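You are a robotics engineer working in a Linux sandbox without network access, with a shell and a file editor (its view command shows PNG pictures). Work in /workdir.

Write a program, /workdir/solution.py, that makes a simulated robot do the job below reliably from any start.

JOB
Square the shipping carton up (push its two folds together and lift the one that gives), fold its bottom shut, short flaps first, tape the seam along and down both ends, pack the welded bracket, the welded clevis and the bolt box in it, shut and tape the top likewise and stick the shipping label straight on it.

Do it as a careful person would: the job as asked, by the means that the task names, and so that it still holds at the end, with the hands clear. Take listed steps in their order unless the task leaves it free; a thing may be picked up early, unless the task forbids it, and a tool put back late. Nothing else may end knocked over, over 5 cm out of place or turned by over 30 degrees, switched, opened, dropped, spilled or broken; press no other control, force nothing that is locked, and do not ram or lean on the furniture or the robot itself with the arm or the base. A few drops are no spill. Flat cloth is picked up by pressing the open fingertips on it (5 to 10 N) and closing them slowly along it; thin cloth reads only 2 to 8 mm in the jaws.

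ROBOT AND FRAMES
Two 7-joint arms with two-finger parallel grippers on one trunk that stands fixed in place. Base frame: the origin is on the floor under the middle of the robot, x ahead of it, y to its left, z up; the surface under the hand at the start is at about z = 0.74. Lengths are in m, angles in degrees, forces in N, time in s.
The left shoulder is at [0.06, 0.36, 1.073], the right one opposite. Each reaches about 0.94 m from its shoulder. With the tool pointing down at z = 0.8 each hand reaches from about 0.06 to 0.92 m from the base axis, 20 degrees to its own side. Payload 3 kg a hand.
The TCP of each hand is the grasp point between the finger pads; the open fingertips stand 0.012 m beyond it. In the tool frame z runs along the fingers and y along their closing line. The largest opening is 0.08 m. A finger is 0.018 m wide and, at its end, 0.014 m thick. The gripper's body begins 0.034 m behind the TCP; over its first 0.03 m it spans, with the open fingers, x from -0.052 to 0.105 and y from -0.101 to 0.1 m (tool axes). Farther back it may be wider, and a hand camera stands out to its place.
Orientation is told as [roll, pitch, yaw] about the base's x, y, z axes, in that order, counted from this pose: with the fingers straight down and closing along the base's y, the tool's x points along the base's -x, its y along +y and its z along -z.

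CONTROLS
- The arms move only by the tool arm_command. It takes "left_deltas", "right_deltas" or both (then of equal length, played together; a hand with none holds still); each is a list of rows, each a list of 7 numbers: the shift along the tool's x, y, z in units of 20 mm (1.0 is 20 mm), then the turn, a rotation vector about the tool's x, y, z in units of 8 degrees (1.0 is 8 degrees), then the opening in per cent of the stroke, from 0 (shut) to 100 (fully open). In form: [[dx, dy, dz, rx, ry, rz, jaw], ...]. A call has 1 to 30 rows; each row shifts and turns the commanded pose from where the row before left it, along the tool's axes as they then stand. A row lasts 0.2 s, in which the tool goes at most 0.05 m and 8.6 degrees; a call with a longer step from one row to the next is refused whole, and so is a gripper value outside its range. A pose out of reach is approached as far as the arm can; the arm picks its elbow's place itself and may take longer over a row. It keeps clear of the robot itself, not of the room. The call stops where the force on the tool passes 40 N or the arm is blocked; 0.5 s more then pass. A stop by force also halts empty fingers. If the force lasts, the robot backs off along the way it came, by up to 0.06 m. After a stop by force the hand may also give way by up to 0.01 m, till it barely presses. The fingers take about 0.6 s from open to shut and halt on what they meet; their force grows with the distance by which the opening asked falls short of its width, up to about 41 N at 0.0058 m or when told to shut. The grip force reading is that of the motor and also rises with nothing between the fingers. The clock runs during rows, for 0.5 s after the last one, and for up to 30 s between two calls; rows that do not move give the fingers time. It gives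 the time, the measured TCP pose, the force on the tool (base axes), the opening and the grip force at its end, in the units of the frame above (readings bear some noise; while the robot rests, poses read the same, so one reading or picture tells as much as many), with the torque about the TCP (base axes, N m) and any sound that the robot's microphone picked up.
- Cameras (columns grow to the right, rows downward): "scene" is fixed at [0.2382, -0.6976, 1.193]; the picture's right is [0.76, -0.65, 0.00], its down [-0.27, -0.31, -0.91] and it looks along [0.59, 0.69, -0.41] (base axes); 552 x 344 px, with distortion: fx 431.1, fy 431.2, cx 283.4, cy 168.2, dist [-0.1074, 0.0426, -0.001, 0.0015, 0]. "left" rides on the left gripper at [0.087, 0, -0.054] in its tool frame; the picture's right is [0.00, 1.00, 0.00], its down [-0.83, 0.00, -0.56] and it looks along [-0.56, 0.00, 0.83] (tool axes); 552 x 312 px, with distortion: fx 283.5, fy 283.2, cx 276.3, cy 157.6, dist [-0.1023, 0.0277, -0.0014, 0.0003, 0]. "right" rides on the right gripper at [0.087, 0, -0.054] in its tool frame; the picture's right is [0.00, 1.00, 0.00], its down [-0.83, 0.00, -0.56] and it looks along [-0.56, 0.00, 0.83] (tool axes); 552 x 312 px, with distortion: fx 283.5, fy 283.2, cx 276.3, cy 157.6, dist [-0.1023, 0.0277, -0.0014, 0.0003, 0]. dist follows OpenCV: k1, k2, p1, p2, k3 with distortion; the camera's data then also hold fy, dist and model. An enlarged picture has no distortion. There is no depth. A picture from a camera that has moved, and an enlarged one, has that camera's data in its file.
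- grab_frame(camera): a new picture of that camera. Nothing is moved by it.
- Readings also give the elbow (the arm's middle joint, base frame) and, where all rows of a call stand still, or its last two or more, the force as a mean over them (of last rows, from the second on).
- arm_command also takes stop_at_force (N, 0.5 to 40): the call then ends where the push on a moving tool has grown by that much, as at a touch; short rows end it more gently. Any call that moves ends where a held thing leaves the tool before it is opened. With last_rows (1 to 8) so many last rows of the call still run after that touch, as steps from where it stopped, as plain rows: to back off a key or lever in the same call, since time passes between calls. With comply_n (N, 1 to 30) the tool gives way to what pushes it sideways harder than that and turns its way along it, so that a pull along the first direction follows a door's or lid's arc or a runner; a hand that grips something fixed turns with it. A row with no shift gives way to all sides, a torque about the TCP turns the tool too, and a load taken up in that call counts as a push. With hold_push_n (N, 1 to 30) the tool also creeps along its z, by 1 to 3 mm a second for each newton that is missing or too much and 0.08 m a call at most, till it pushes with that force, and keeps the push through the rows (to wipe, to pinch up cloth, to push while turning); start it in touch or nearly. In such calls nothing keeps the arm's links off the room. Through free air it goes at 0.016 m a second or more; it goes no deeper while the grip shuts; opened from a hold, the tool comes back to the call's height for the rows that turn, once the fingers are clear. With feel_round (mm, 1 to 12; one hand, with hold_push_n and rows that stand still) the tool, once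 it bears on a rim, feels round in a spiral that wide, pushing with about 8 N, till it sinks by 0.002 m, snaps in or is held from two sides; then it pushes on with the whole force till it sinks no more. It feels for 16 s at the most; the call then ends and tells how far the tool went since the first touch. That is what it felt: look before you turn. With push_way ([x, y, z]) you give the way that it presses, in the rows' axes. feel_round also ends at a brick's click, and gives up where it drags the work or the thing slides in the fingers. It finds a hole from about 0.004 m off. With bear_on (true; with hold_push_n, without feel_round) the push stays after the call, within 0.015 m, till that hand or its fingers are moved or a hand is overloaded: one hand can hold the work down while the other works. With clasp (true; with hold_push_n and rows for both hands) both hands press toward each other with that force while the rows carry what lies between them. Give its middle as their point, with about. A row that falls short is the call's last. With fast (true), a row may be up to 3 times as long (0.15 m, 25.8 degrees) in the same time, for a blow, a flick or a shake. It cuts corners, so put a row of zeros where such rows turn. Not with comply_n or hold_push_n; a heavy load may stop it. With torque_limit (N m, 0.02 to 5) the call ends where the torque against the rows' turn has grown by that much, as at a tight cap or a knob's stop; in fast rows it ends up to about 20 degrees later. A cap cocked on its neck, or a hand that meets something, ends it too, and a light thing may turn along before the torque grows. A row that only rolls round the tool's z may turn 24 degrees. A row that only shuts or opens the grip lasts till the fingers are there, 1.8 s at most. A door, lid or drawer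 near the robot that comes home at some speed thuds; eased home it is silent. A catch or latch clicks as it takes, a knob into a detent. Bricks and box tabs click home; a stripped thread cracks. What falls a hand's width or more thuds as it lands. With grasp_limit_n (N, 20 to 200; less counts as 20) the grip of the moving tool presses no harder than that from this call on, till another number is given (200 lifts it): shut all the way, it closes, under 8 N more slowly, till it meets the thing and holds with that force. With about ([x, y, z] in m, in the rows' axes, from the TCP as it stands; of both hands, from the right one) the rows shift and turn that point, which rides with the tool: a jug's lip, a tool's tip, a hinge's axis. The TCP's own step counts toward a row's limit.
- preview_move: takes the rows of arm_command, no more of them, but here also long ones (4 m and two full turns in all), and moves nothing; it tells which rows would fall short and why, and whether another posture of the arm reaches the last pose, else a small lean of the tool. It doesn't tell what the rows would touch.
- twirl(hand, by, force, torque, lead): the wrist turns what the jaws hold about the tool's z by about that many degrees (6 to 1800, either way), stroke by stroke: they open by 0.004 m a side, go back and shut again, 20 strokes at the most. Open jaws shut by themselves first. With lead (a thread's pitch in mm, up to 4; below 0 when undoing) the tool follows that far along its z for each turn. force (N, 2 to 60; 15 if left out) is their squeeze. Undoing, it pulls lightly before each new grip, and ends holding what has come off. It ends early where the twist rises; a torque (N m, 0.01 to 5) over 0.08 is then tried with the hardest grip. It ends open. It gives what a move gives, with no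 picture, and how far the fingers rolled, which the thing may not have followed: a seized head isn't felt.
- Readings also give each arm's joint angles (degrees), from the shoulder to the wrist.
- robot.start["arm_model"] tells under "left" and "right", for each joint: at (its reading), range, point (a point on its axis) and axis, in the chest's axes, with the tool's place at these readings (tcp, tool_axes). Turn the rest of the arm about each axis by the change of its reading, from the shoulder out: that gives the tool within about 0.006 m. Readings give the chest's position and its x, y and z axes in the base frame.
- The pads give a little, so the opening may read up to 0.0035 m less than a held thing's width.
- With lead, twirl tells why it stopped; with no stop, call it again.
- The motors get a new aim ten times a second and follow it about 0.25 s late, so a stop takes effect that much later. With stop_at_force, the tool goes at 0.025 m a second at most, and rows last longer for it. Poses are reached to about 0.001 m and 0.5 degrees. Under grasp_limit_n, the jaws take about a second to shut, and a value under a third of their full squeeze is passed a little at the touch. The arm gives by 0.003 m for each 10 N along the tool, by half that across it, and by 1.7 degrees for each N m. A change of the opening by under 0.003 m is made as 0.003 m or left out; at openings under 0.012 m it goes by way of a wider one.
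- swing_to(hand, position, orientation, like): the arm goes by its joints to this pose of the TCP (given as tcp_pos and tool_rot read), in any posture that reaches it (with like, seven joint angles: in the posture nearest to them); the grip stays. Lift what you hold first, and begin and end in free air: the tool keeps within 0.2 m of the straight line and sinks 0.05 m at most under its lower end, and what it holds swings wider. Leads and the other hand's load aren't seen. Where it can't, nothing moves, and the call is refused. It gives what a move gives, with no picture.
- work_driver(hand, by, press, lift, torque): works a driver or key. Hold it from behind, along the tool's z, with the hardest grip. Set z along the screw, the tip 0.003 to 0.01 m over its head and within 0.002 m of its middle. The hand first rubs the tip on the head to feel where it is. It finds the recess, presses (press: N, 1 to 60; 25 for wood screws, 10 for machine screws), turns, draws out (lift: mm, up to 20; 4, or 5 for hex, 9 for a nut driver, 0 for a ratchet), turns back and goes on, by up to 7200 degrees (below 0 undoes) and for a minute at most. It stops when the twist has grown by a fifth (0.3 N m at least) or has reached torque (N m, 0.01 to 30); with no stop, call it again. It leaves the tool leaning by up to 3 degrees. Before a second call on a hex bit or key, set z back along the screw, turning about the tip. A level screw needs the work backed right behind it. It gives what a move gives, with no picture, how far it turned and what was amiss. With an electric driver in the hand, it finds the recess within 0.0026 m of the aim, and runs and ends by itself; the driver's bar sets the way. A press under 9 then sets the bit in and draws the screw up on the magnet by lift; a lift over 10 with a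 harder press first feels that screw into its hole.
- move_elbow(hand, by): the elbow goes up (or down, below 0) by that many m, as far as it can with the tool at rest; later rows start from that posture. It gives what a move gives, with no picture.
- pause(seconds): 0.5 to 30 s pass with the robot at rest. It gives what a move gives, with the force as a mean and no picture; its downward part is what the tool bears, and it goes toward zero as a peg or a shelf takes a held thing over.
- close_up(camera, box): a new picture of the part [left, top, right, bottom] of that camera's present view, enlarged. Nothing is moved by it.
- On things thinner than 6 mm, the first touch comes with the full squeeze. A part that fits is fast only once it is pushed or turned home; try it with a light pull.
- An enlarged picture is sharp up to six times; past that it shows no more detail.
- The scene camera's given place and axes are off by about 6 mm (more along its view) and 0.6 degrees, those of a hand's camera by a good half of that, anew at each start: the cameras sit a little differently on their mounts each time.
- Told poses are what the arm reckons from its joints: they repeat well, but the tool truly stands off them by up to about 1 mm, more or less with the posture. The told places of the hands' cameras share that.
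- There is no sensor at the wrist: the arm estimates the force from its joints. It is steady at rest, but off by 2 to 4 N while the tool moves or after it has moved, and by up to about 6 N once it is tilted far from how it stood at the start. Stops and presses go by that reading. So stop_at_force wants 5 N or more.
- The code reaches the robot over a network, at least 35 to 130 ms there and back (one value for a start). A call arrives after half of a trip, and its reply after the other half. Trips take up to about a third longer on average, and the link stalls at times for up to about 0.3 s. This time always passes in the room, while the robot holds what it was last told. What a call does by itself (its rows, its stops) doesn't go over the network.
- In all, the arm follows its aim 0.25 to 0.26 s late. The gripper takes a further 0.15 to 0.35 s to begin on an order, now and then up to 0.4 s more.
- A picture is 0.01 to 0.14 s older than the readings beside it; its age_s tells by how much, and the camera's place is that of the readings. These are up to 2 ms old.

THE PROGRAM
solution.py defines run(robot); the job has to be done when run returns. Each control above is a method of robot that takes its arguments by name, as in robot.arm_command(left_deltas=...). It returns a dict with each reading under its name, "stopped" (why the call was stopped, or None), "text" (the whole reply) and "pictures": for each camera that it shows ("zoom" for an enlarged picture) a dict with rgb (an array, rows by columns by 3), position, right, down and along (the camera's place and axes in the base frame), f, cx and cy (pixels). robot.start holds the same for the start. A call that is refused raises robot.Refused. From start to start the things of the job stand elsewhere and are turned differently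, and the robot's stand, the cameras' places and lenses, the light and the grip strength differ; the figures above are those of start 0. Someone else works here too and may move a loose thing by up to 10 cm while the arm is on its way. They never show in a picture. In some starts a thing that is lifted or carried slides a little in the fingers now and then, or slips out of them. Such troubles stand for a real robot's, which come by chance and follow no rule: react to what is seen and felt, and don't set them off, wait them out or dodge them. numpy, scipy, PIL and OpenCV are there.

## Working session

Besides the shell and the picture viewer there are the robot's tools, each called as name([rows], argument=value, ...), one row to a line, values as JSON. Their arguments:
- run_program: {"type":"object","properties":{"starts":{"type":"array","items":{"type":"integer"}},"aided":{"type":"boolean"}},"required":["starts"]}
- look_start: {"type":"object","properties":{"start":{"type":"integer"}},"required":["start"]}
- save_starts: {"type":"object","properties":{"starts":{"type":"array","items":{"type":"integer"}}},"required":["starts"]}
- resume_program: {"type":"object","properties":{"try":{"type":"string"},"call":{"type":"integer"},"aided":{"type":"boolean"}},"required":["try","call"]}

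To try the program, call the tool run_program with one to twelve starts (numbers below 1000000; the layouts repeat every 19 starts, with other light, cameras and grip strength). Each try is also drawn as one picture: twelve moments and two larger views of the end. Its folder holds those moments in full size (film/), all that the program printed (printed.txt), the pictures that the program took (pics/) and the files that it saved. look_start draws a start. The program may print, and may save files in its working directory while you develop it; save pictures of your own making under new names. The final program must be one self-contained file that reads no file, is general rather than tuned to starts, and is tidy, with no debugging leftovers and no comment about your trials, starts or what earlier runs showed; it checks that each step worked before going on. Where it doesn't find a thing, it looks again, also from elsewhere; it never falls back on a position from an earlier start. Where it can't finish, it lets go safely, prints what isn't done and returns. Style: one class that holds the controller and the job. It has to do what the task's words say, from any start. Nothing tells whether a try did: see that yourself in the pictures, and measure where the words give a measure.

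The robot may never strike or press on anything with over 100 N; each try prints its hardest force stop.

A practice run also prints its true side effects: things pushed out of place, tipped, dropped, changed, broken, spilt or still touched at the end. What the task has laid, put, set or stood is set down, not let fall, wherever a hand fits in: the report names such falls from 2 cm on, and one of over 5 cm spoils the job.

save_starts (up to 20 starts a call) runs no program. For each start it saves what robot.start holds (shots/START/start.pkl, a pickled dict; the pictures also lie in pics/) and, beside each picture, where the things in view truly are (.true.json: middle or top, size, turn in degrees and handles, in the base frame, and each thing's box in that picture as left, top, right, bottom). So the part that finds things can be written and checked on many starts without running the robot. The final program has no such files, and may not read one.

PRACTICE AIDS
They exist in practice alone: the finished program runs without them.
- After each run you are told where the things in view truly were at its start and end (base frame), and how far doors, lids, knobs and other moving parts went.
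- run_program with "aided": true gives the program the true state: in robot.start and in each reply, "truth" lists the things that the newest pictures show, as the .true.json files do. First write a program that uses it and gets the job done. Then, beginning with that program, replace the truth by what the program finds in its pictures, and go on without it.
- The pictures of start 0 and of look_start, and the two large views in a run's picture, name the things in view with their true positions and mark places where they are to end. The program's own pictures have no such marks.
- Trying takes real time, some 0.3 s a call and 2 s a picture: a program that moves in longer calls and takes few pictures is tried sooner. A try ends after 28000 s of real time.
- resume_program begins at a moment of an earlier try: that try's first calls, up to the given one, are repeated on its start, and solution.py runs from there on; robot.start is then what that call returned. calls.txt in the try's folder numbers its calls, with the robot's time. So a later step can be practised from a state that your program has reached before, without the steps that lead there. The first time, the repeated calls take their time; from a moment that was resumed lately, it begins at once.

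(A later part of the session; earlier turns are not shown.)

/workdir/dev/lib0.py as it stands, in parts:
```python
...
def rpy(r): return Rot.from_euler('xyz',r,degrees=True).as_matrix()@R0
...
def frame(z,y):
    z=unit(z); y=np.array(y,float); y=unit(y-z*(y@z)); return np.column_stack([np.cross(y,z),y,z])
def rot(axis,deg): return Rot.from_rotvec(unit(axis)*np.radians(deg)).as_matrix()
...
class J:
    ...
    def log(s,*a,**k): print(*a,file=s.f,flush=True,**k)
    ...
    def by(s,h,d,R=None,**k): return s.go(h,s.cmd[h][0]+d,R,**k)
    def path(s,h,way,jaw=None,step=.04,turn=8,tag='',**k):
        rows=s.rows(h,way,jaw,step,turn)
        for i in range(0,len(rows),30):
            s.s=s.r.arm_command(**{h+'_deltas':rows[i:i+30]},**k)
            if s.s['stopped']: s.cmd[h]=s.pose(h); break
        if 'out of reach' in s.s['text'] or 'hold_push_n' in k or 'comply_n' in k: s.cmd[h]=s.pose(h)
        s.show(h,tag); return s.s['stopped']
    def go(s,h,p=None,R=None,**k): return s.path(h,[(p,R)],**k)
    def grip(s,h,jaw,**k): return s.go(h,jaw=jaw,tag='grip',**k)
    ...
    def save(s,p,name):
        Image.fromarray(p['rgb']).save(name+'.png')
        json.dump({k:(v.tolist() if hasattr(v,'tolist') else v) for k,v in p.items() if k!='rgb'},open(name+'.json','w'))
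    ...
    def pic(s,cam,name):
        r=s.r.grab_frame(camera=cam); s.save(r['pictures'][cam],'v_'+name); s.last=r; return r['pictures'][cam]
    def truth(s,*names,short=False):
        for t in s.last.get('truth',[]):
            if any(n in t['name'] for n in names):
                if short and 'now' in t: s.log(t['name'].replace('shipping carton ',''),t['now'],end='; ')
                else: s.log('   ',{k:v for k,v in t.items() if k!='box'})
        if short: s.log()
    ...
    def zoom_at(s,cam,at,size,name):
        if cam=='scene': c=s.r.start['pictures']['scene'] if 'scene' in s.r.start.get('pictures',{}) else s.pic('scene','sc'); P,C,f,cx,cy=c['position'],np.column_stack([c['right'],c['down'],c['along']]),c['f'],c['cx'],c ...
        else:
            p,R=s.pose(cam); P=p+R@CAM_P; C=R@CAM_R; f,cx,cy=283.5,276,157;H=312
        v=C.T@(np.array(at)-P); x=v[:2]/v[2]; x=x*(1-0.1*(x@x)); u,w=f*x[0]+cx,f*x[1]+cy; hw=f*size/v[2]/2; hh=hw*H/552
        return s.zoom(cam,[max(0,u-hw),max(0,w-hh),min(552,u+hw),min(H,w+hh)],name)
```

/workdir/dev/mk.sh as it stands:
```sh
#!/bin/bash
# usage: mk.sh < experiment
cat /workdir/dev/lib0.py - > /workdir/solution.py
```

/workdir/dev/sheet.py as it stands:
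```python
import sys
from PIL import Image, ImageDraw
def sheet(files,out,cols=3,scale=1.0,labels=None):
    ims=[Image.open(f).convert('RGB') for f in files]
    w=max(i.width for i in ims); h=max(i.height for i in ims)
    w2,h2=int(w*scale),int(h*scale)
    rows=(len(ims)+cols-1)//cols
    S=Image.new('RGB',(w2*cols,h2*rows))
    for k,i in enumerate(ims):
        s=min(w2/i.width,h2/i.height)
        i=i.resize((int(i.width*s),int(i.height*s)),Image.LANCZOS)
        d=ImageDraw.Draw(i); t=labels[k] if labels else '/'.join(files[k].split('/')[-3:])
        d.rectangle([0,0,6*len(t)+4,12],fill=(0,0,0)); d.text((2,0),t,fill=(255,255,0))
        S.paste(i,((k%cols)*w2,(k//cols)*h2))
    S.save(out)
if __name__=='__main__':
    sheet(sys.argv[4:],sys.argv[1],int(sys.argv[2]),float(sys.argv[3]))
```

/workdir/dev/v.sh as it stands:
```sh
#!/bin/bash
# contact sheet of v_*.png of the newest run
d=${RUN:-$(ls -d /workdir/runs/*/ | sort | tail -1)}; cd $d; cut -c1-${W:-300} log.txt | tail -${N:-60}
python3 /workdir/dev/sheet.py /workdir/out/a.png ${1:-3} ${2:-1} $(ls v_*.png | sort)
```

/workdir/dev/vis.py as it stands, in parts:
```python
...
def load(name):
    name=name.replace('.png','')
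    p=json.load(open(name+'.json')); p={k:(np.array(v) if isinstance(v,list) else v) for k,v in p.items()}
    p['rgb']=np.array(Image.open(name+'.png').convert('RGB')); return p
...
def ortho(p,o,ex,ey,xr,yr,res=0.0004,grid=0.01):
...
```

resume_program(try="runs/010_start0", call=22, aided=true)

```text
start 0: the program ran to its end; ended at 121 s after 23 calls; force stops 0; side effects: none; picture: runs/011_start0/film.png
truly, at the start (base frame, m): shipping carton middle [0.73, -0.075, 0.742], turned -90.0 degrees; welded bracket middle [0.712, 0.127, 0.759], turned -101.0 degrees; shipping carton inside top [0.685, -0.075, 0.818], turned -90.0 degrees; welded clevis middle [0.706, 0.284, 0.759], turned 32.0 degrees; bolt box middle [0.587, 0.106, 0.756], turned 147.0 degrees; shipping label middle [0.82, 0.14, 0.815], turned -90.0 degrees; shipping carton back bottom flap middle [0.641, -0.225, 0.751], turned to 0.0 degrees (shut 90.0, open 0.0); shipping carton right bottom flap middle [0.645, -0.26, 0.744], turned to -0.0 degrees (shut 90.0, open 0.0); shipping carton back wall middle [0.73, -0.225, 0.751], turned to 178.0 degrees (shut 90.0, open 0.0); shipping carton right wall middle [0.73, -0.26, 0.744], turned to 2.0 degrees (shut 90.0, open 0.0); shipping carton front bottom flap middle [0.641, -0.075, 0.742], turned to 0.0 degrees (shut 90.0, open 0.0); shipping carton left bottom flap middle [0.645, -0.04, 0.748], turned to 0.0 degrees (shut 90.0, open 0.0); shipping carton back top flap middle [0.819, -0.225, 0.751], turned to 0.0 degrees (shut 90.0, open 0.0); shipping carton right top flap middle [0.815, -0.26, 0.744], turned to -0.0 degrees (shut 90.0, open 0.0); label feeder middle [0.846, 0.14, 0.777], turned -90.0 degrees;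 shipping carton left wall middle [0.73, -0.04, 0.748], turned to 2.0 degrees (shut 90.0, open 0.0)
truly, at the end (base frame, m): shipping carton middle [0.807, -0.029, 0.742], turned -89.0 degrees; welded bracket middle [0.711, 0.128, 0.759], turned -100.0 degrees; shipping carton inside top [0.762, -0.03, 0.818], turned -89.0 degrees; welded clevis middle [0.706, 0.284, 0.759], turned 32.0 degrees; bolt box middle [0.587, 0.106, 0.756], turned 147.0 degrees; shipping label middle [0.819, 0.146, 0.815], turned -92.0 degrees; shipping carton right bottom flap middle [0.725, -0.181, 0.807], turned to 1.3 degrees (shut 90.0, open 0.0); shipping carton left bottom flap middle [0.72, 0.042, 0.809], turned to 0.0 degrees (shut 90.0, open 0.0); shipping carton left wall middle [0.805, 0.043, 0.809], turned to 58.7 degrees (shut 90.0, open 0.0); shipping carton back bottom flap middle [0.719, -0.109, 0.873], turned to 1.5 degrees (shut 90.0, open 0.0); shipping carton right wall middle [0.81, -0.18, 0.807], turned to 58.7 degrees (shut 90.0, open 0.0); shipping carton back wall middle [0.808, -0.107, 0.874], turned to 121.3 degrees (shut 90.0, open 0.0); shipping carton left top flap middle [0.89, 0.044, 0.808], turned to 1.9 degrees (shut 90.0, open 0.0); shipping carton front bottom flap middle [0.718, -0.031, 0.742], turned to 0.4 degrees (shut 90.0, open 0.0); label feeder middle [0.845, 0.145, 0.777], turned -92.0 degrees; shipping carton back top flap middle [0.897, -0.105, 0.874], turned to 0.0 degrees (shut 90.0, open 0.0)
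truly, parts that move: shipping carton back bottom flap turns from 90 (shut) to 0 (open) degrees: 0 at the start, 0 to 1.5 on the way, 1.5 at the end; shipping carton right bottom flap turns from 90 (shut) to 0 (open) degrees: -0 at the start, -0 to 1.3 on the way, 1.3 at the end; shipping carton back wall turns from 90 (shut) to 0 (open) degrees: 178 at the start, 65.7 to 178 on the way, 121.3 at the end; shipping carton right wall turns from 90 (shut) to 0 (open) degrees: 2 at the start, 2 to 114.3 on the way, 58.7 at the end; shipping carton front bottom flap turns from 90 (shut) to 0 (open) degrees: 0 at the start, 0 to 0.4 on the way, 0.4 at the end; shipping carton left bottom flap turns from 90 (shut) to 0 (open) degrees: 0 at the start, 0 to 0 on the way, 0 at the end; shipping carton back top flap turns from 90 (shut) to 0 (open) degrees: 0 at the start, 0 to 0 on the way, 0 at the end; shipping carton right top flap turns from 90 (shut) to 0 (open) degrees: -0 at the start, -0 to -0 on the way, -0 at the end
```

```bash
cd /workdir; N=26 W=150 dev/v.sh 3 .75
```

```text
 t=55.1 r p=730.1 -289.7 887.9 e=1.0 0.6 0.1 r=0 0 -90 er=0.1 -0.1 0.1 F=-0.2 -0.2 -0.3 T=0.15 0.16 0.06 w=56.1 g=0.1 q=15 34 -11 98 8 48 91
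 t=55.8 l p=728.7 49.7 755.7 e=-1.3 -1.9 0.4 r=0 -14 -91 er=0.2 -0.0 -0.6 F=-2.1 -2.9 -0.5 T=0.13 -0.25 -0.37 w=56.1 g=0.0 q=4 60 24 80 -12 39 -66
 t=57.4 l p=729.5 52.6 955.3 e=-0.5 1.0 0.0 r=0 -14 -90 er=-0.0 -0.0 0.1 F=-2.5 1.3 0.1 T=-0.22 -0.06 -0.09 w=56.1 g=0.1 q=-0 41 29 83 -7 54 -64
right wall 65.5; right bottom flap -0.0; back bottom flap 0.0; 
right wall 65.5; right bottom flap -0.0; back bottom flap 0.0; 
    {'name': 'shipping carton inside', 'top': [0.686, -0.107, 0.818], 'size': [0.208, 0.138], 'yaw': -90.0}
 t=69.8 r p=629.8 -290.4 967.3 e=0.7 -0.1 -0.5 r=0 0 -90 er=0.0 -0.2 0.1 F=0.8 -0.1 -0.4 T=0.23 0.21 0.09 w=56.1 g=0.0 q=19 12 -13 120 3 48 95
 t=73.0 r p=574.7 -302.7 886.0 e=0.9 -0.3 1.0 r=74 90 -66 er=-0.3 -0.1 -0.1 F=-0.9 -1.8 3.5 T=0.00 0.59 0.17 w=0.0 g=23.8 q=-7 22 -4 146 130 84 9
 t=74.1 r p=634.1 -272.8 834.8 e=0.3 -0.4 -0.2 r=84 90 -56 er=-0.2 -0.1 0.1 F=-1.3 -3.3 3.1 T=-0.10 0.42 0.14 w=0.0 g=23.5 q=-4 36 -1 133 134 82 8
to60 t=77.3 r p=649.6 -203.6 834.8 e=0.8 0.3 -0.2 r=-61 90 143 er=0.0 0.0 0.3 F=-2.1 -2.7 1.9 T=0.00 0.36 0.28 w=0.0 g=23.3 q=-2 36 11 133 164 77 -3
right bottom flap 0.8; back bottom flap 1.5; right wall 58.3; 
back t=80.7 r p=633.9 -252.6 834.7 e=0.1 -0.2 -0.3 r=-58 90 162 er=0.1 0.2 -0.1 F=-1.7 -1.4 1.7 T=-0.03 0.42 0.02 w=0.0 g=23.6 q=-6 36 4 133 136 80 7
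right bottom flap 0.8; back bottom flap 1.5; right wall 58.3; 
to90 t=85.3 r p=666.0 -195.7 834.7 e=0.2 -0.6 -0.3 r=74 90 -91 er=-0.0 0.0 -0.0 F=-2.2 -1.8 1.9 T=0.00 0.37 0.13 w=0.0 g=24.0 q=-33 50 42 130 164 72 -
right bottom flap 1.3; back bottom flap 1.5; right wall 59.6; 
back t=89.9 r p=634.1 -253.0 834.8 e=0.3 -0.6 -0.2 r=-42 90 178 er=-0.0 0.0 -0.1 F=-1.1 -3.1 2.8 T=-0.07 0.40 0.22 w=0.0 g=24.0 q=-40 44 35 130 126 65
right bottom flap 1.3; back bottom flap 1.5; right wall 58.8; 
to105 t=95.2 r p=673.3 -194.8 835.2 e=0.2 -0.7 0.2 r=23 90 -142 er=-0.1 0.1 0.0 F=-2.9 -2.1 4.3 T=-0.02 0.50 0.01 w=0.0 g=23.8 q=-32 50 42 128 164 71 
right bottom flap 1.3; back bottom flap 1.5; right wall 60.9; 
back t=100.4 r p=633.8 -253.7 834.5 e=-0.0 -1.3 -0.5 r=-54 90 166 er=-0.0 0.0 -0.1 F=-1.6 -2.4 3.2 T=0.00 0.43 0.08 w=0.0 g=23.9 q=-40 44 35 130 126 6
right bottom flap 1.3; back bottom flap 1.5; right wall 58.7; 
right bottom flap 1.3; back bottom flap 1.5; right wall 58.7; 
    {'name': 'shipping carton inside', 'top': [0.762, -0.03, 0.818], 'size': [0.208, 0.138], 'yaw': -89.0}
```

View /workdir/out/a.png

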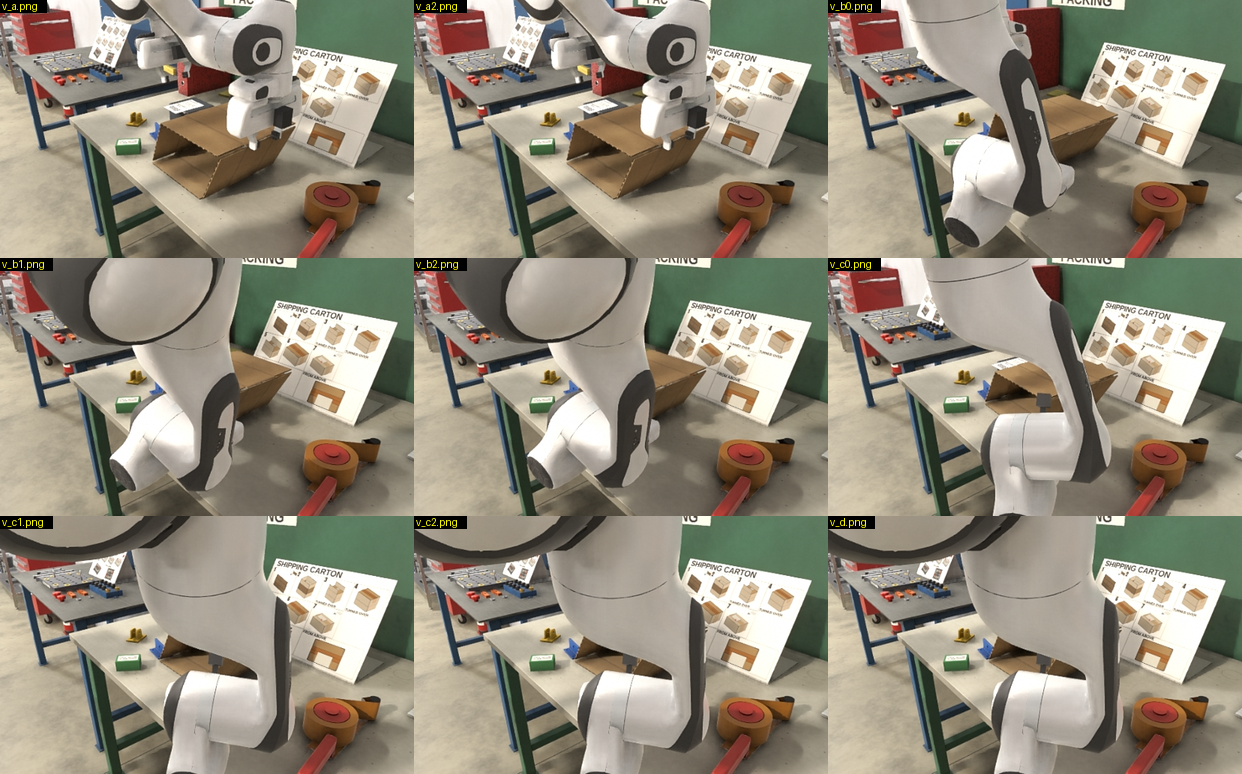

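```bash
cd /workdir
dev/mk.sh <<'E'
def run(robot):
    j=J(robot); L,Rr='left','right'
    Rg=rpy([0,0,10]); g=np.array([0.694,-0.482,0.769])
    j.go(Rr,g+[0,0,.12],Rg,jaw=70); j.go(Rr,g,step=.02); j.grip(Rr,0); j.go(Rr); j.path(Rr,[(None,None)]*3,tag='still')
    j.by(Rr,[0,0,.03],step=.01); j.path(Rr,[(None,None)]*3,tag='still'); j.pic('scene','a'); j.truth('tape')
    j.by(Rr,[0,0,.25]); 
    def gun(phi): return rot([0,1,0],phi)@frame([0,1,0],[1,0,0])
    ro=np.array([-.195,-.0335,0])
    def at(c,phi): R=gun(phi); return np.array(c)-R@ro,R
    j.go(Rr,*at([0.82,-0.22,0.83],-10)); j.path(Rr,[(None,None)]*3,tag='still'); j.pic('scene','b'); j.truth('tape')
    j.go(L,[0.70,-0.05,0.80],rpy([-20,0,-90])@np.eye(3),jaw=0); j.go(L,[0.70,-0.05,0.75],step=.003,stop_at_force=8); j.by(L,[0,0,-.003])
    j.go(Rr,*at([0.82,-0.22,0.78],-10)); j.go(Rr,*at([0.82,-0.22,0.755],-10),step=.002,stop_at_force=6); j.by(Rr,[0,0,-.002])
    j.zoom_at('scene',[0.78,-0.22,0.78],.3,'c'); j.truth('tape')
    for k in range(3):
        j.by(Rr,[-.04,0,0],step=.008); j.zoom_at('scene',[0.76,-0.22,0.78],.35,f'd{k}'); j.truth('tape')
E
```

```text
(no output)
```

run_program(starts=[0], aided=true)

```text
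start 0: the program ran to its end; ended at 34 s after 25 calls; force stops 0; side effects: dp gun is still touched; picture: runs/012_start0/film.png
truly, at the start (base frame, m): shipping carton middle [0.73, -0.075, 0.742], turned -90.0 degrees; welded bracket middle [0.712, 0.127, 0.759], turned -101.0 degrees; shipping carton inside top [0.685, -0.075, 0.818], turned -90.0 degrees; welded clevis middle [0.706, 0.284, 0.759], turned 32.0 degrees; bolt box middle [0.587, 0.106, 0.756], turned 147.0 degrees; shipping label middle [0.82, 0.14, 0.815], turned -90.0 degrees; shipping carton back bottom flap middle [0.641, -0.225, 0.751], turned to 0.0 degrees (shut 90.0, open 0.0); shipping carton right bottom flap middle [0.645, -0.26, 0.744], turned to -0.0 degrees (shut 90.0, open 0.0); shipping carton back wall middle [0.73, -0.225, 0.751], turned to 178.0 degrees (shut 90.0, open 0.0); shipping carton right wall middle [0.73, -0.26, 0.744], turned to 2.0 degrees (shut 90.0, open 0.0); shipping carton front bottom flap middle [0.641, -0.075, 0.742], turned to 0.0 degrees (shut 90.0, open 0.0); shipping carton left bottom flap middle [0.645, -0.04, 0.748], turned to 0.0 degrees (shut 90.0, open 0.0); shipping carton back top flap middle [0.819, -0.225, 0.751], turned to 0.0 degrees (shut 90.0, open 0.0); shipping carton right top flap middle [0.815, -0.26, 0.744], turned to -0.0 degrees (shut 90.0, open 0.0); label feeder middle [0.846, 0.14, 0.777], turned -90.0 degrees; shipping carton left wall middle [0.73, -0.04, 0.748], turned to 2.0 degrees (shut 90.0, open 0.0)
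truly, at the end (base frame, m): shipping carton middle [0.73, -0.075, 0.746], turned -90.0 degrees; welded bracket middle [0.712, 0.127, 0.759], turned -101.0 degrees; shipping carton inside top [0.685, -0.078, 0.822], turned -90.0 degrees; welded clevis middle [0.706, 0.284, 0.759], turned 32.0 degrees; bolt box middle [0.587, 0.106, 0.756], turned 147.0 degrees; shipping label middle [0.82, 0.14, 0.815], turned -90.0 degrees; shipping carton left wall middle [0.73, -0.04, 0.753], turned to 2.0 degrees (shut 90.0, open 0.0); shipping carton left bottom flap middle [0.645, -0.04, 0.753], turned to 0.0 degrees (shut 90.0, open 0.0); red tape gun middle [0.727, -0.219, 0.912], turned 2.0 degrees; shipping carton front bottom flap middle [0.641, -0.075, 0.746], turned to -0.0 degrees (shut 90.0, open 0.0); shipping carton left top flap middle [0.815, -0.04, 0.753], turned to 0.0 degrees (shut 90.0, open 0.0); shipping carton front top flap middle [0.819, -0.075, 0.746], turned to 0.0 degrees (shut 90.0, open 0.0); shipping carton back wall middle [0.73, -0.225, 0.749], turned to 178.0 degrees (shut 90.0, open 0.0); shipping carton back bottom flap middle [0.641, -0.225, 0.749], turned to 0.0 degrees (shut 90.0, open 0.0); shipping carton right wall middle [0.73, -0.26, 0.742], turned to 2.0 degrees (shut 90.0, open 0.0); shipping carton right bottom flap middle [0.645, -0.26, 0.742], turned to 0.0 degrees (shut 90.0, open 0.0)
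truly, parts that move: shipping carton back bottom flap turns from 90 (shut) to 0 (open) degrees: 0 at the start, 0 to 0 on the way, 0 at the end; shipping carton right bottom flap turns from 90 (shut) to 0 (open) degrees: -0 at the start, -0 to -0 on the way, 0 at the end; shipping carton back wall turns from 90 (shut) to 0 (open) degrees: 178 at the start, 178 to 178 on the way, 178 at the end; shipping carton right wall turns from 90 (shut) to 0 (open) degrees: 2 at the start, 2 to 2 on the way, 2 at the end; shipping carton front bottom flap turns from 90 (shut) to 0 (open) degrees: 0 at the start, 0 to 0 on the way, -0 at the end; shipping carton left bottom flap turns from 90 (shut) to 0 (open) degrees: 0 at the start, 0 to 0 on the way, 0 at the end; shipping carton back top flap turns from 90 (shut) to 0 (open) degrees: 0 at the start, 0 to 0.4 on the way, 0.4 at the end; shipping carton right top flap turns from 90 (shut) to 0 (open) degrees: -0 at the start, -0 to -0 on the way, 0 at the end
```

```bash
cd /workdir; N=36 W=170 dev/v.sh 3 1
```

```text
 t=2.2 r p=693.6 -482.2 889.6 e=-0.4 -0.2 0.6 r=0 0 10 er=0.1 0.0 -0.2 F=0.4 -0.7 0.8 T=0.07 0.26 0.05 w=56.1 g=0.1 q=-9 29 -2 105 2 45 -22
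 t=4.0 r p=693.5 -482.4 769.6 e=-0.5 -0.4 0.6 r=-0 -0 10 er=-0.1 -0.1 -0.3 F=0.5 -1.2 0.4 T=0.21 0.12 0.03 w=56.1 g=0.0 q=-9 43 -2 104 2 34 -22
grip t=5.8 r p=693.3 -482.4 769.3 e=-0.7 -0.4 0.3 r=-0 0 10 er=-0.1 -0.0 0.1 F=-2.5 -0.4 3.3 T=0.43 0.28 0.18 w=22.0 g=40.5 q=-9 43 -2 104 2 34 -22
 t=6.6 r p=693.2 -482.5 769.3 e=-0.8 -0.5 0.3 r=0 0 10 er=0.0 0.0 0.1 F=-1.1 -1.3 0.5 T=0.31 0.03 0.08 w=22.0 g=40.7 q=-9 43 -2 104 2 34 -22
still t=7.8 r p=693.3 -482.4 769.2 e=-0.7 -0.4 0.2 r=0 0 10 er=-0.0 0.1 0.1 F=-3.0 -0.8 2.5 T=0.38 0.25 0.13 w=22.0 g=41.0 q=-9 43 -2 104 2 34 -22
 t=8.9 r p=693.2 -482.6 799.4 e=-0.8 -0.6 0.4 r=-0 1 10 er=-0.3 0.6 0.0 F=-1.2 -0.9 -3.7 T=0.17 0.30 -0.06 w=22.0 g=40.8 q=-9 39 -2 104 1 37 -22
still t=10.1 r p=692.9 -482.8 799.0 e=-1.1 -0.8 0.0 r=-0 0 10 er=-0.1 -0.0 0.1 F=-0.7 -0.5 -3.8 T=0.09 0.34 -0.08 w=22.0 g=41.2 q=-9 39 -2 105 2 36 -22
    {'name': 'red tape gun', 'centre': [0.744, -0.456, 0.799], 'size': [0.307, 0.125, 0.058], 'yaw': 10.0, 'tilt': 0, 'foot_top_z': [0.77, 0.828], 'handles': [[0.655, -0.
 t=12.5 r p=692.9 -482.4 1049.7 e=-1.1 -0.4 0.7 r=-0 0 10 er=-0.1 0.1 0.0 F=0.8 -0.2 -3.7 T=-0.02 0.41 0.04 w=22.0 g=40.9 q=-9 18 -2 98 1 64 -21
 t=16.3 r p=818.9 -220.4 1028.2 e=-0.2 -0.4 0.3 r=92 80 2 er=0.3 -0.1 0.2 F=0.1 -2.0 -2.4 T=0.03 0.31 -0.06 w=22.0 g=40.8 q=-18 58 22 63 71 87 52
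still t=17.5 r p=818.7 -220.5 1027.1 e=-0.4 -0.5 -0.8 r=90 80 0 er=-0.0 -0.0 0.2 F=0.3 -2.5 -1.3 T=-0.06 0.21 -0.07 w=22.0 g=40.9 q=-18 58 22 63 71 87 53
    {'name': 'red tape gun', 'centre': [0.846, -0.22, 0.977], 'size': [0.307, 0.125, 0.058], 'yaw': 0.0, 'tilt': 90, 'foot_top_z': [0.815, 1.139], 'handles': [[0.812, -0.
 t=21.0 l p=694.2 -31.4 810.9 e=0.0 0.0 0.0 r=-19 1 -85 er=0.0 0.0 0.0 F=-0.1 2.6 1.7 T=-0.26 -0.05 0.07 w=0.0 g=31.1 q=23 77 19 32 -8 89 -54 left hand out of reach, appr
 t=22.3 l p=693.5 -33.5 803.1 e=0.0 0.0 0.0 r=-19 1 -85 er=0.0 0.0 0.0 F=0.2 1.6 0.5 T=-0.14 0.19 0.10 w=0.0 g=32.3 q=25 81 17 25 -6 91 -54 left hand out of reach, approa
 t=23.2 l p=693.4 -33.1 800.4 e=-0.1 0.4 0.3 r=-19 1 -85 er=0.0 0.0 0.0 F=0.1 1.5 0.6 T=-0.13 -0.01 0.16 w=0.0 g=31.4 q=25 79 15 28 -5 89 -54
 t=24.2 r p=819.5 -220.4 978.4 e=0.4 -0.4 0.5 r=90 80 0 er=0.0 -0.0 0.2 F=0.0 -2.8 -1.1 T=-0.03 0.28 -0.04 w=22.0 g=40.9 q=-17 63 21 60 70 86 50
 t=27.1 r p=819.5 -220.2 962.0 e=0.0 0.0 0.0 r=90 80 0 er=0.0 0.0 0.0 F=-0.7 -3.0 -0.6 T=0.06 0.07 -0.11 w=22.0 g=40.6 q=-17 65 21 59 70 86 49 stopped in row 12 (right ha
 t=27.9 r p=819.5 -220.3 961.8 e=0.0 -0.1 1.8 r=90 80 0 er=0.0 0.0 -0.1 F=-0.8 -3.1 3.3 T=0.06 0.10 -0.10 w=22.0 g=41.2 q=-17 65 21 59 70 86 49
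    {'name': 'red tape gun', 'centre': [0.846, -0.22, 0.911], 'size': [0.307, 0.125, 0.058], 'yaw': 1.0, 'tilt': 90, 'foot_top_z': [0.749, 1.074], 'handles': [[0.813, -0.
 t=29.7 r p=779.8 -220.2 962.0 e=0.3 0.0 2.0 r=91 80 2 er=0.2 -0.4 -0.1 F=2.2 -0.9 6.8 T=0.20 0.01 0.07 w=22.0 g=41.1 q=-20 56 22 75 71 85 42
    {'name': 'red tape gun', 'centre': [0.807, -0.22, 0.912], 'size': [0.307, 0.125, 0.058], 'yaw': 2.0, 'tilt': 90, 'foot_top_z': [0.749, 1.074], 'handles': [[0.773, -0.
 t=31.6 r p=738.7 -220.0 962.1 e=-0.8 0.2 2.1 r=91 80 1 er=0.1 -0.5 -0.1 F=-0.3 -1.7 7.0 T=0.11 0.01 -0.20 w=22.0 g=41.1 q=-23 49 22 88 73 84 37
    {'name': 'red tape gun', 'centre': [0.766, -0.22, 0.912], 'size': [0.307, 0.125, 0.058], 'yaw': 1.0, 'tilt': 90, 'foot_top_z': [0.749, 1.074], 'handles': [[0.732, -0.
 t=33.4 r p=699.4 -219.9 962.1 e=-0.1 0.3 2.1 r=91 80 1 er=0.2 -0.4 -0.1 F=0.6 -1.2 7.9 T=0.31 -0.02 -0.10 w=22.0 g=41.3 q=-25 43 23 98 74 84 33
    {'name': 'red tape gun', 'centre': [0.727, -0.219, 0.912], 'size': [0.307, 0.125, 0.058], 'yaw': 2.0, 'tilt': 90, 'foot_top_z': [0.749, 1.074], 'handles': [[0.693, -0
```

View /workdir/out/a.png

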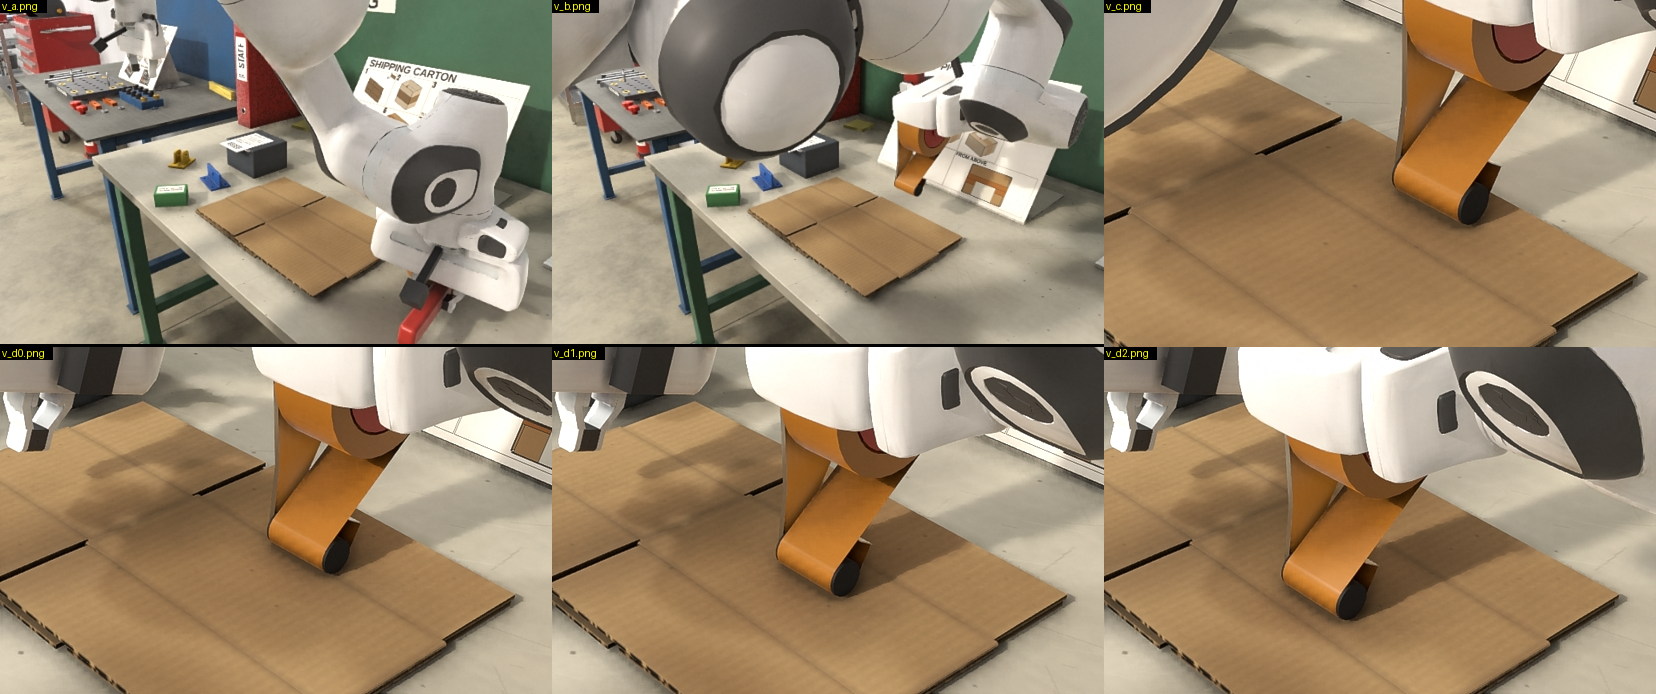

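```bash
cd /workdir; dev/mk.sh <<'E'
def run(robot):
    j=J(robot); L,Rr='left','right'
    def gun(phi): return rot([0,1,0],phi)@frame([0,1,0],[1,0,0])
    ro=np.array([-.195,-.0335,0])
    def at(c,phi): R=gun(phi); return np.array(c)-R@ro,R
    j.go(Rr,*at([0.70,-0.22,0.80],-10)); j.go(Rr,*at([0.82,-0.22,0.80],-10))
    j.go(Rr,*at([0.82,-0.22,0.753],-10),step=.004); j.by(Rr,[-.05,0,0],step=.005); j.zoom_at('scene',[0.76,-0.22,0.78],.35,'a')
    j.go(Rr,*at([0.77,-0.22,0.80],-10)); j.go(Rr,*at([0.74,-0.22,0.80],36))
    j.go(Rr,*at([0.74,-0.22,0.76],36),step=.004); j.truth('tape'); j.zoom_at('scene',[0.76,-0.22,0.78],.35,'b')
    j.by(Rr,[-.08,0,0],step=.005); j.zoom_at('scene',[0.72,-0.22,0.78],.35,'c'); j.truth('tape')
E
```

```text
(no output)
```

resume_program(try="runs/012_start0", call=25, aided=true)

```text
start 0: the program ran to its end; ended at 52 s after 14 calls; force stops 0; side effects: dp gun is still touched; picture: runs/013_start0/film.png
truly, at the start (base frame, m): shipping carton middle [0.73, -0.075, 0.742], turned -90.0 degrees; welded bracket middle [0.712, 0.127, 0.759], turned -101.0 degrees; shipping carton inside top [0.685, -0.075, 0.818], turned -90.0 degrees; welded clevis middle [0.706, 0.284, 0.759], turned 32.0 degrees; bolt box middle [0.587, 0.106, 0.756], turned 147.0 degrees; shipping label middle [0.82, 0.14, 0.815], turned -90.0 degrees; shipping carton back bottom flap middle [0.641, -0.225, 0.751], turned to 0.0 degrees (shut 90.0, open 0.0); shipping carton right bottom flap middle [0.645, -0.26, 0.744], turned to -0.0 degrees (shut 90.0, open 0.0); shipping carton back wall middle [0.73, -0.225, 0.751], turned to 178.0 degrees (shut 90.0, open 0.0); shipping carton right wall middle [0.73, -0.26, 0.744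], turned to 2.0 degrees (shut 90.0, open 0.0); shipping carton front bottom flap middle [0.641, -0.075, 0.742], turned to 0.0 degrees (shut 90.0, open 0.0); shipping carton left bottom flap middle [0.645, -0.04, 0.748], turned to 0.0 degrees (shut 90.0, open 0.0); shipping carton back top flap middle [0.819, -0.225, 0.751], turned to 0.0 degrees (shut 90.0, open 0.0); shipping carton right top flap middle [0.815, -0.26, 0.744], turned to -0.0 degrees (shut 90.0, open 0.0); label feeder middle [0.846, 0.14, 0.777], turned -90.0 degrees; shipping carton left wall middle [0.73, -0.04, 0.748], turned to 2.0 degrees (shut 90.0, open 0.0)
truly, at the end (base frame, m): shipping carton middle [0.73, -0.075, 0.742], turned -90.0 degrees; welded bracket middle [0.712, 0.127, 0.759], turned -101.0 degrees; shipping carton inside top [0.685, -0.075, 0.818], turned -90.0 degrees; welded clevis middle [0.706, 0.284, 0.759], turned 32.0 degrees; bolt box middle [0.587, 0.106, 0.756], turned 147.0 degrees; shipping label middle [0.82, 0.14, 0.815], turned -90.0 degrees; shipping carton left wall middle [0.73, -0.04, 0.748], turned to 2.0 degrees (shut 90.0, open 0.0); shipping carton left bottom flap middle [0.645, -0.04, 0.748], turned to 0.0 degrees (shut 90.0, open 0.0); red tape gun middle [0.765, -0.221, 0.888], turned -180.0 degrees; shipping carton front bottom flap middle [0.641, -0.075, 0.742], turned to -0.0 degrees (shut 90.0, open 0.0); shipping carton left top flap middle [0.815, -0.04, 0.748], turned to 0.0 degrees (shut 90.0, open 0.0); shipping carton front top flap middle [0.819, -0.075, 0.742], turned to 0.0 degrees (shut 90.0, open 0.0); shipping carton back wall middle [0.73, -0.225, 0.751], turned to 178.0 degrees (shut 90.0, open 0.0); shipping carton back top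 flap middle [0.819, -0.225, 0.751], turned to 0.3 degrees (shut 90.0, open 0.0); shipping carton back bottom flap middle [0.641, -0.225, 0.751], turned to 0.0 degrees (shut 90.0, open 0.0); shipping carton right top flap middle [0.815, -0.26, 0.744], turned to 0.1 degrees (shut 90.0, open 0.0)
truly, parts that move: shipping carton back bottom flap turns from 90 (shut) to 0 (open) degrees: 0 at the start, 0 to 0 on the way, 0 at the end; shipping carton right bottom flap turns from 90 (shut) to 0 (open) degrees: -0 at the start, -0 to -0 on the way, 0 at the end; shipping carton back wall turns from 90 (shut) to 0 (open) degrees: 178 at the start, 178 to 178 on the way, 178 at the end; shipping carton right wall turns from 90 (shut) to 0 (open) degrees: 2 at the start, 2 to 2 on the way, 2 at the end; shipping carton front bottom flap turns from 90 (shut) to 0 (open) degrees: 0 at the start, 0 to 0 on the way, -0 at the end; shipping carton left bottom flap turns from 90 (shut) to 0 (open) degrees: 0 at the start, 0 to 0 on the way, 0 at the end; shipping carton back top flap turns from 90 (shut) to 0 (open) degrees: 0 at the start, 0 to 0.5 on the way, 0.3 at the end; shipping carton right top flap turns from 90 (shut) to 0 (open) degrees: -0 at the start, -0 to 0.1 on the way, 0.1 at the end
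```

```bash
cd /workdir; N=36 W=190 dev/v.sh 3 1
```

```text
 t=35.0 r p=699.6 -219.5 995.7 e=0.5 0.5 -2.2 r=89 80 -2 er=-0.2 0.4 -0.4 F=-1.0 -2.5 -2.3 T=-0.01 0.18 -0.18 w=22.0 g=41.2 q=-26 39 24 100 75 84 36
 t=37.0 r p=818.6 -221.4 995.3 e=-0.5 -1.4 -2.6 r=89 80 -2 er=-0.2 0.4 -0.3 F=-2.3 -1.7 -1.8 T=-0.06 0.22 -0.32 w=22.0 g=40.3 q=-18 61 22 63 70 86 51
 t=39.9 r p=819.2 -222.4 961.3 e=0.1 -2.4 10.4 r=90 80 0 er=0.1 0.3 -0.4 F=-1.8 -3.6 24.6 T=-0.25 0.55 0.03 w=22.0 g=40.7 q=-17 65 22 60 70 86 49
 t=42.5 r p=770.5 -221.0 961.5 e=1.4 -1.0 10.6 r=93 78 2 er=0.5 -1.5 -0.5 F=1.2 -3.0 21.7 T=0.32 -0.34 -0.26 w=22.0 g=40.8 q=-22 54 23 79 72 84 40
 t=44.7 r p=768.8 -220.3 995.3 e=-0.3 -0.3 -2.6 r=89 80 -2 er=-0.2 0.4 -0.3 F=-1.2 -3.3 -2.4 T=0.13 0.20 -0.20 w=22.0 g=41.1 q=-22 50 23 81 72 84 44
 t=46.3 r p=853.7 -220.6 949.1 e=0.0 0.0 0.0 r=-89 65 -180 er=0.0 0.0 0.0 F=-1.0 -0.9 -1.7 T=0.01 0.02 -0.07 w=22.0 g=40.8 q=-11 82 20 31 68 90 95 right hand out of reach, approached as far 
 t=47.3 r p=854.0 -221.4 945.0 e=0.0 0.0 0.0 r=-90 64 180 er=0.0 0.0 0.0 F=-1.3 -2.7 -2.3 T=0.05 0.11 -0.21 w=22.0 g=40.6 q=-11 84 21 27 68 90 97 right hand out of reach, approached as far a
    {'name': 'red tape gun', 'centre': [0.799, -0.22, 0.912], 'size': [0.307, 0.125, 0.058], 'yaw': 3.0, 'tilt': 91, 'foot_top_z': [0.749, 1.075], 'handles': [[0.763, -0.221, 1.0]]}
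 t=51.6 r p=774.1 -221.7 945.5 e=0.1 -0.3 0.5 r=-89 64 -180 er=-0.2 0.1 0.1 F=0.1 -2.0 -1.3 T=0.05 0.06 -0.11 w=22.0 g=40.6 q=-20 56 22 77 71 84 77
    {'name': 'red tape gun', 'centre': [0.765, -0.221, 0.888], 'size': [0.307, 0.125, 0.058], 'yaw': -180.0, 'tilt': 90, 'foot_top_z': [0.723, 1.054], 'handles': [[0.791, -0.221, 0.98]]}
```

View /workdir/out/a.png

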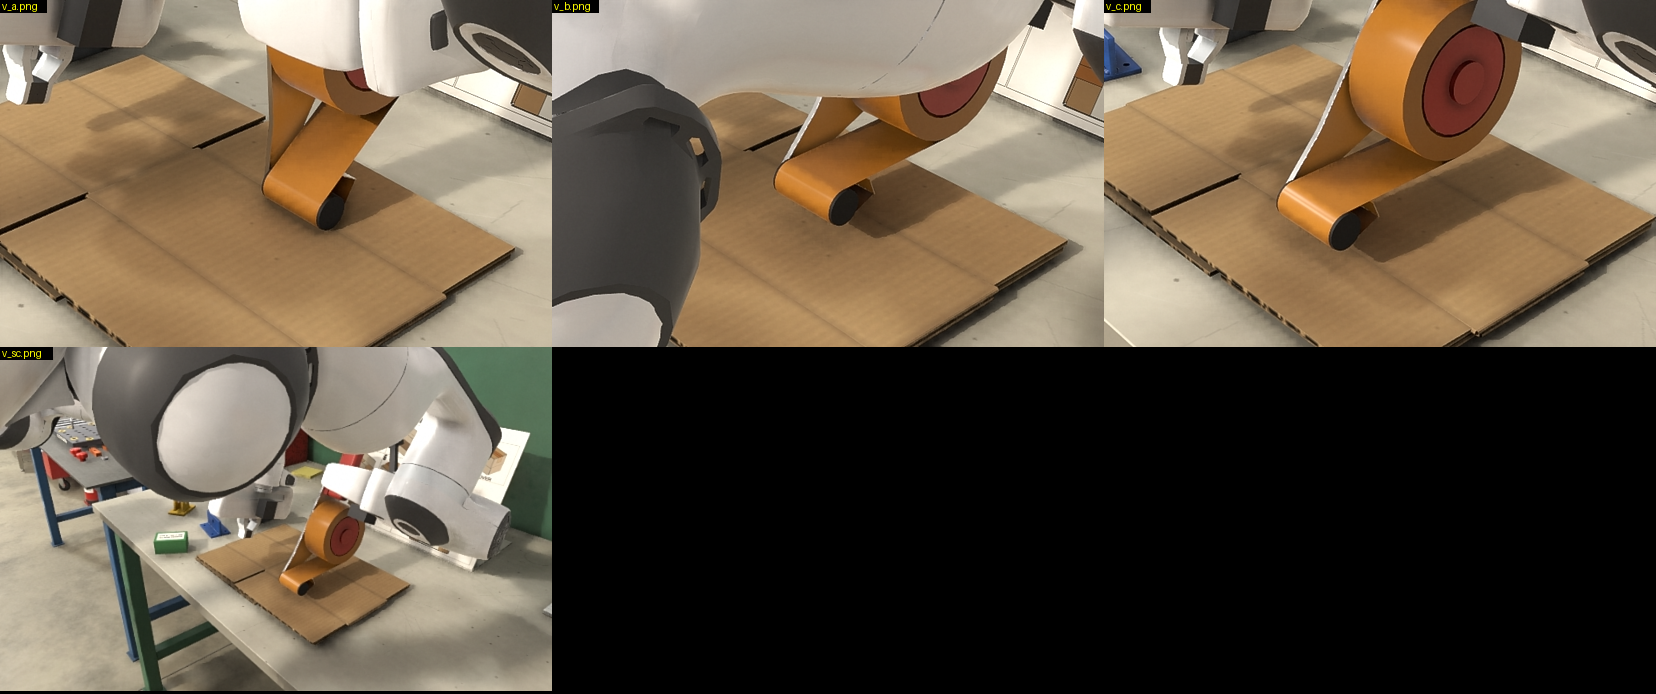

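```bash
cd /workdir
python3 - <<'E'
import sys,json; sys.path.insert(0,'dev'); from vis import *
tiles=[]
for s in range(19):
    p=load(f'shots/{s}/pics/000_scene')
    im=ortho(p,[0,0,0.74],[0,-1,0],[1,0,0],(-.55,.85),(.45,1.15),.0035,None)
    for x in (.5,.55,.6):
        c=int((1.15-x)/.0035); cv2.line(im,(0,c),(400,c),(0,255,255) if x!=.55 else (255,255,0),1)
    for y in (0,-.2,-.4): 
        c=int((.55-y)/.0035); cv2.line(im,(c,0),(c,200),(0,255,255),1)
    cv2.putText(im,str(s),(4,16),0,.6,(255,255,0),2); tiles.append(im[:200,:400])
tiles.append(tiles[0]*0)
Image.fromarray(np.vstack([np.hstack(tiles[i:i+4]) for i in range(0,20,4)])).save('out/a.png')
E
```

```text
(no output)
```

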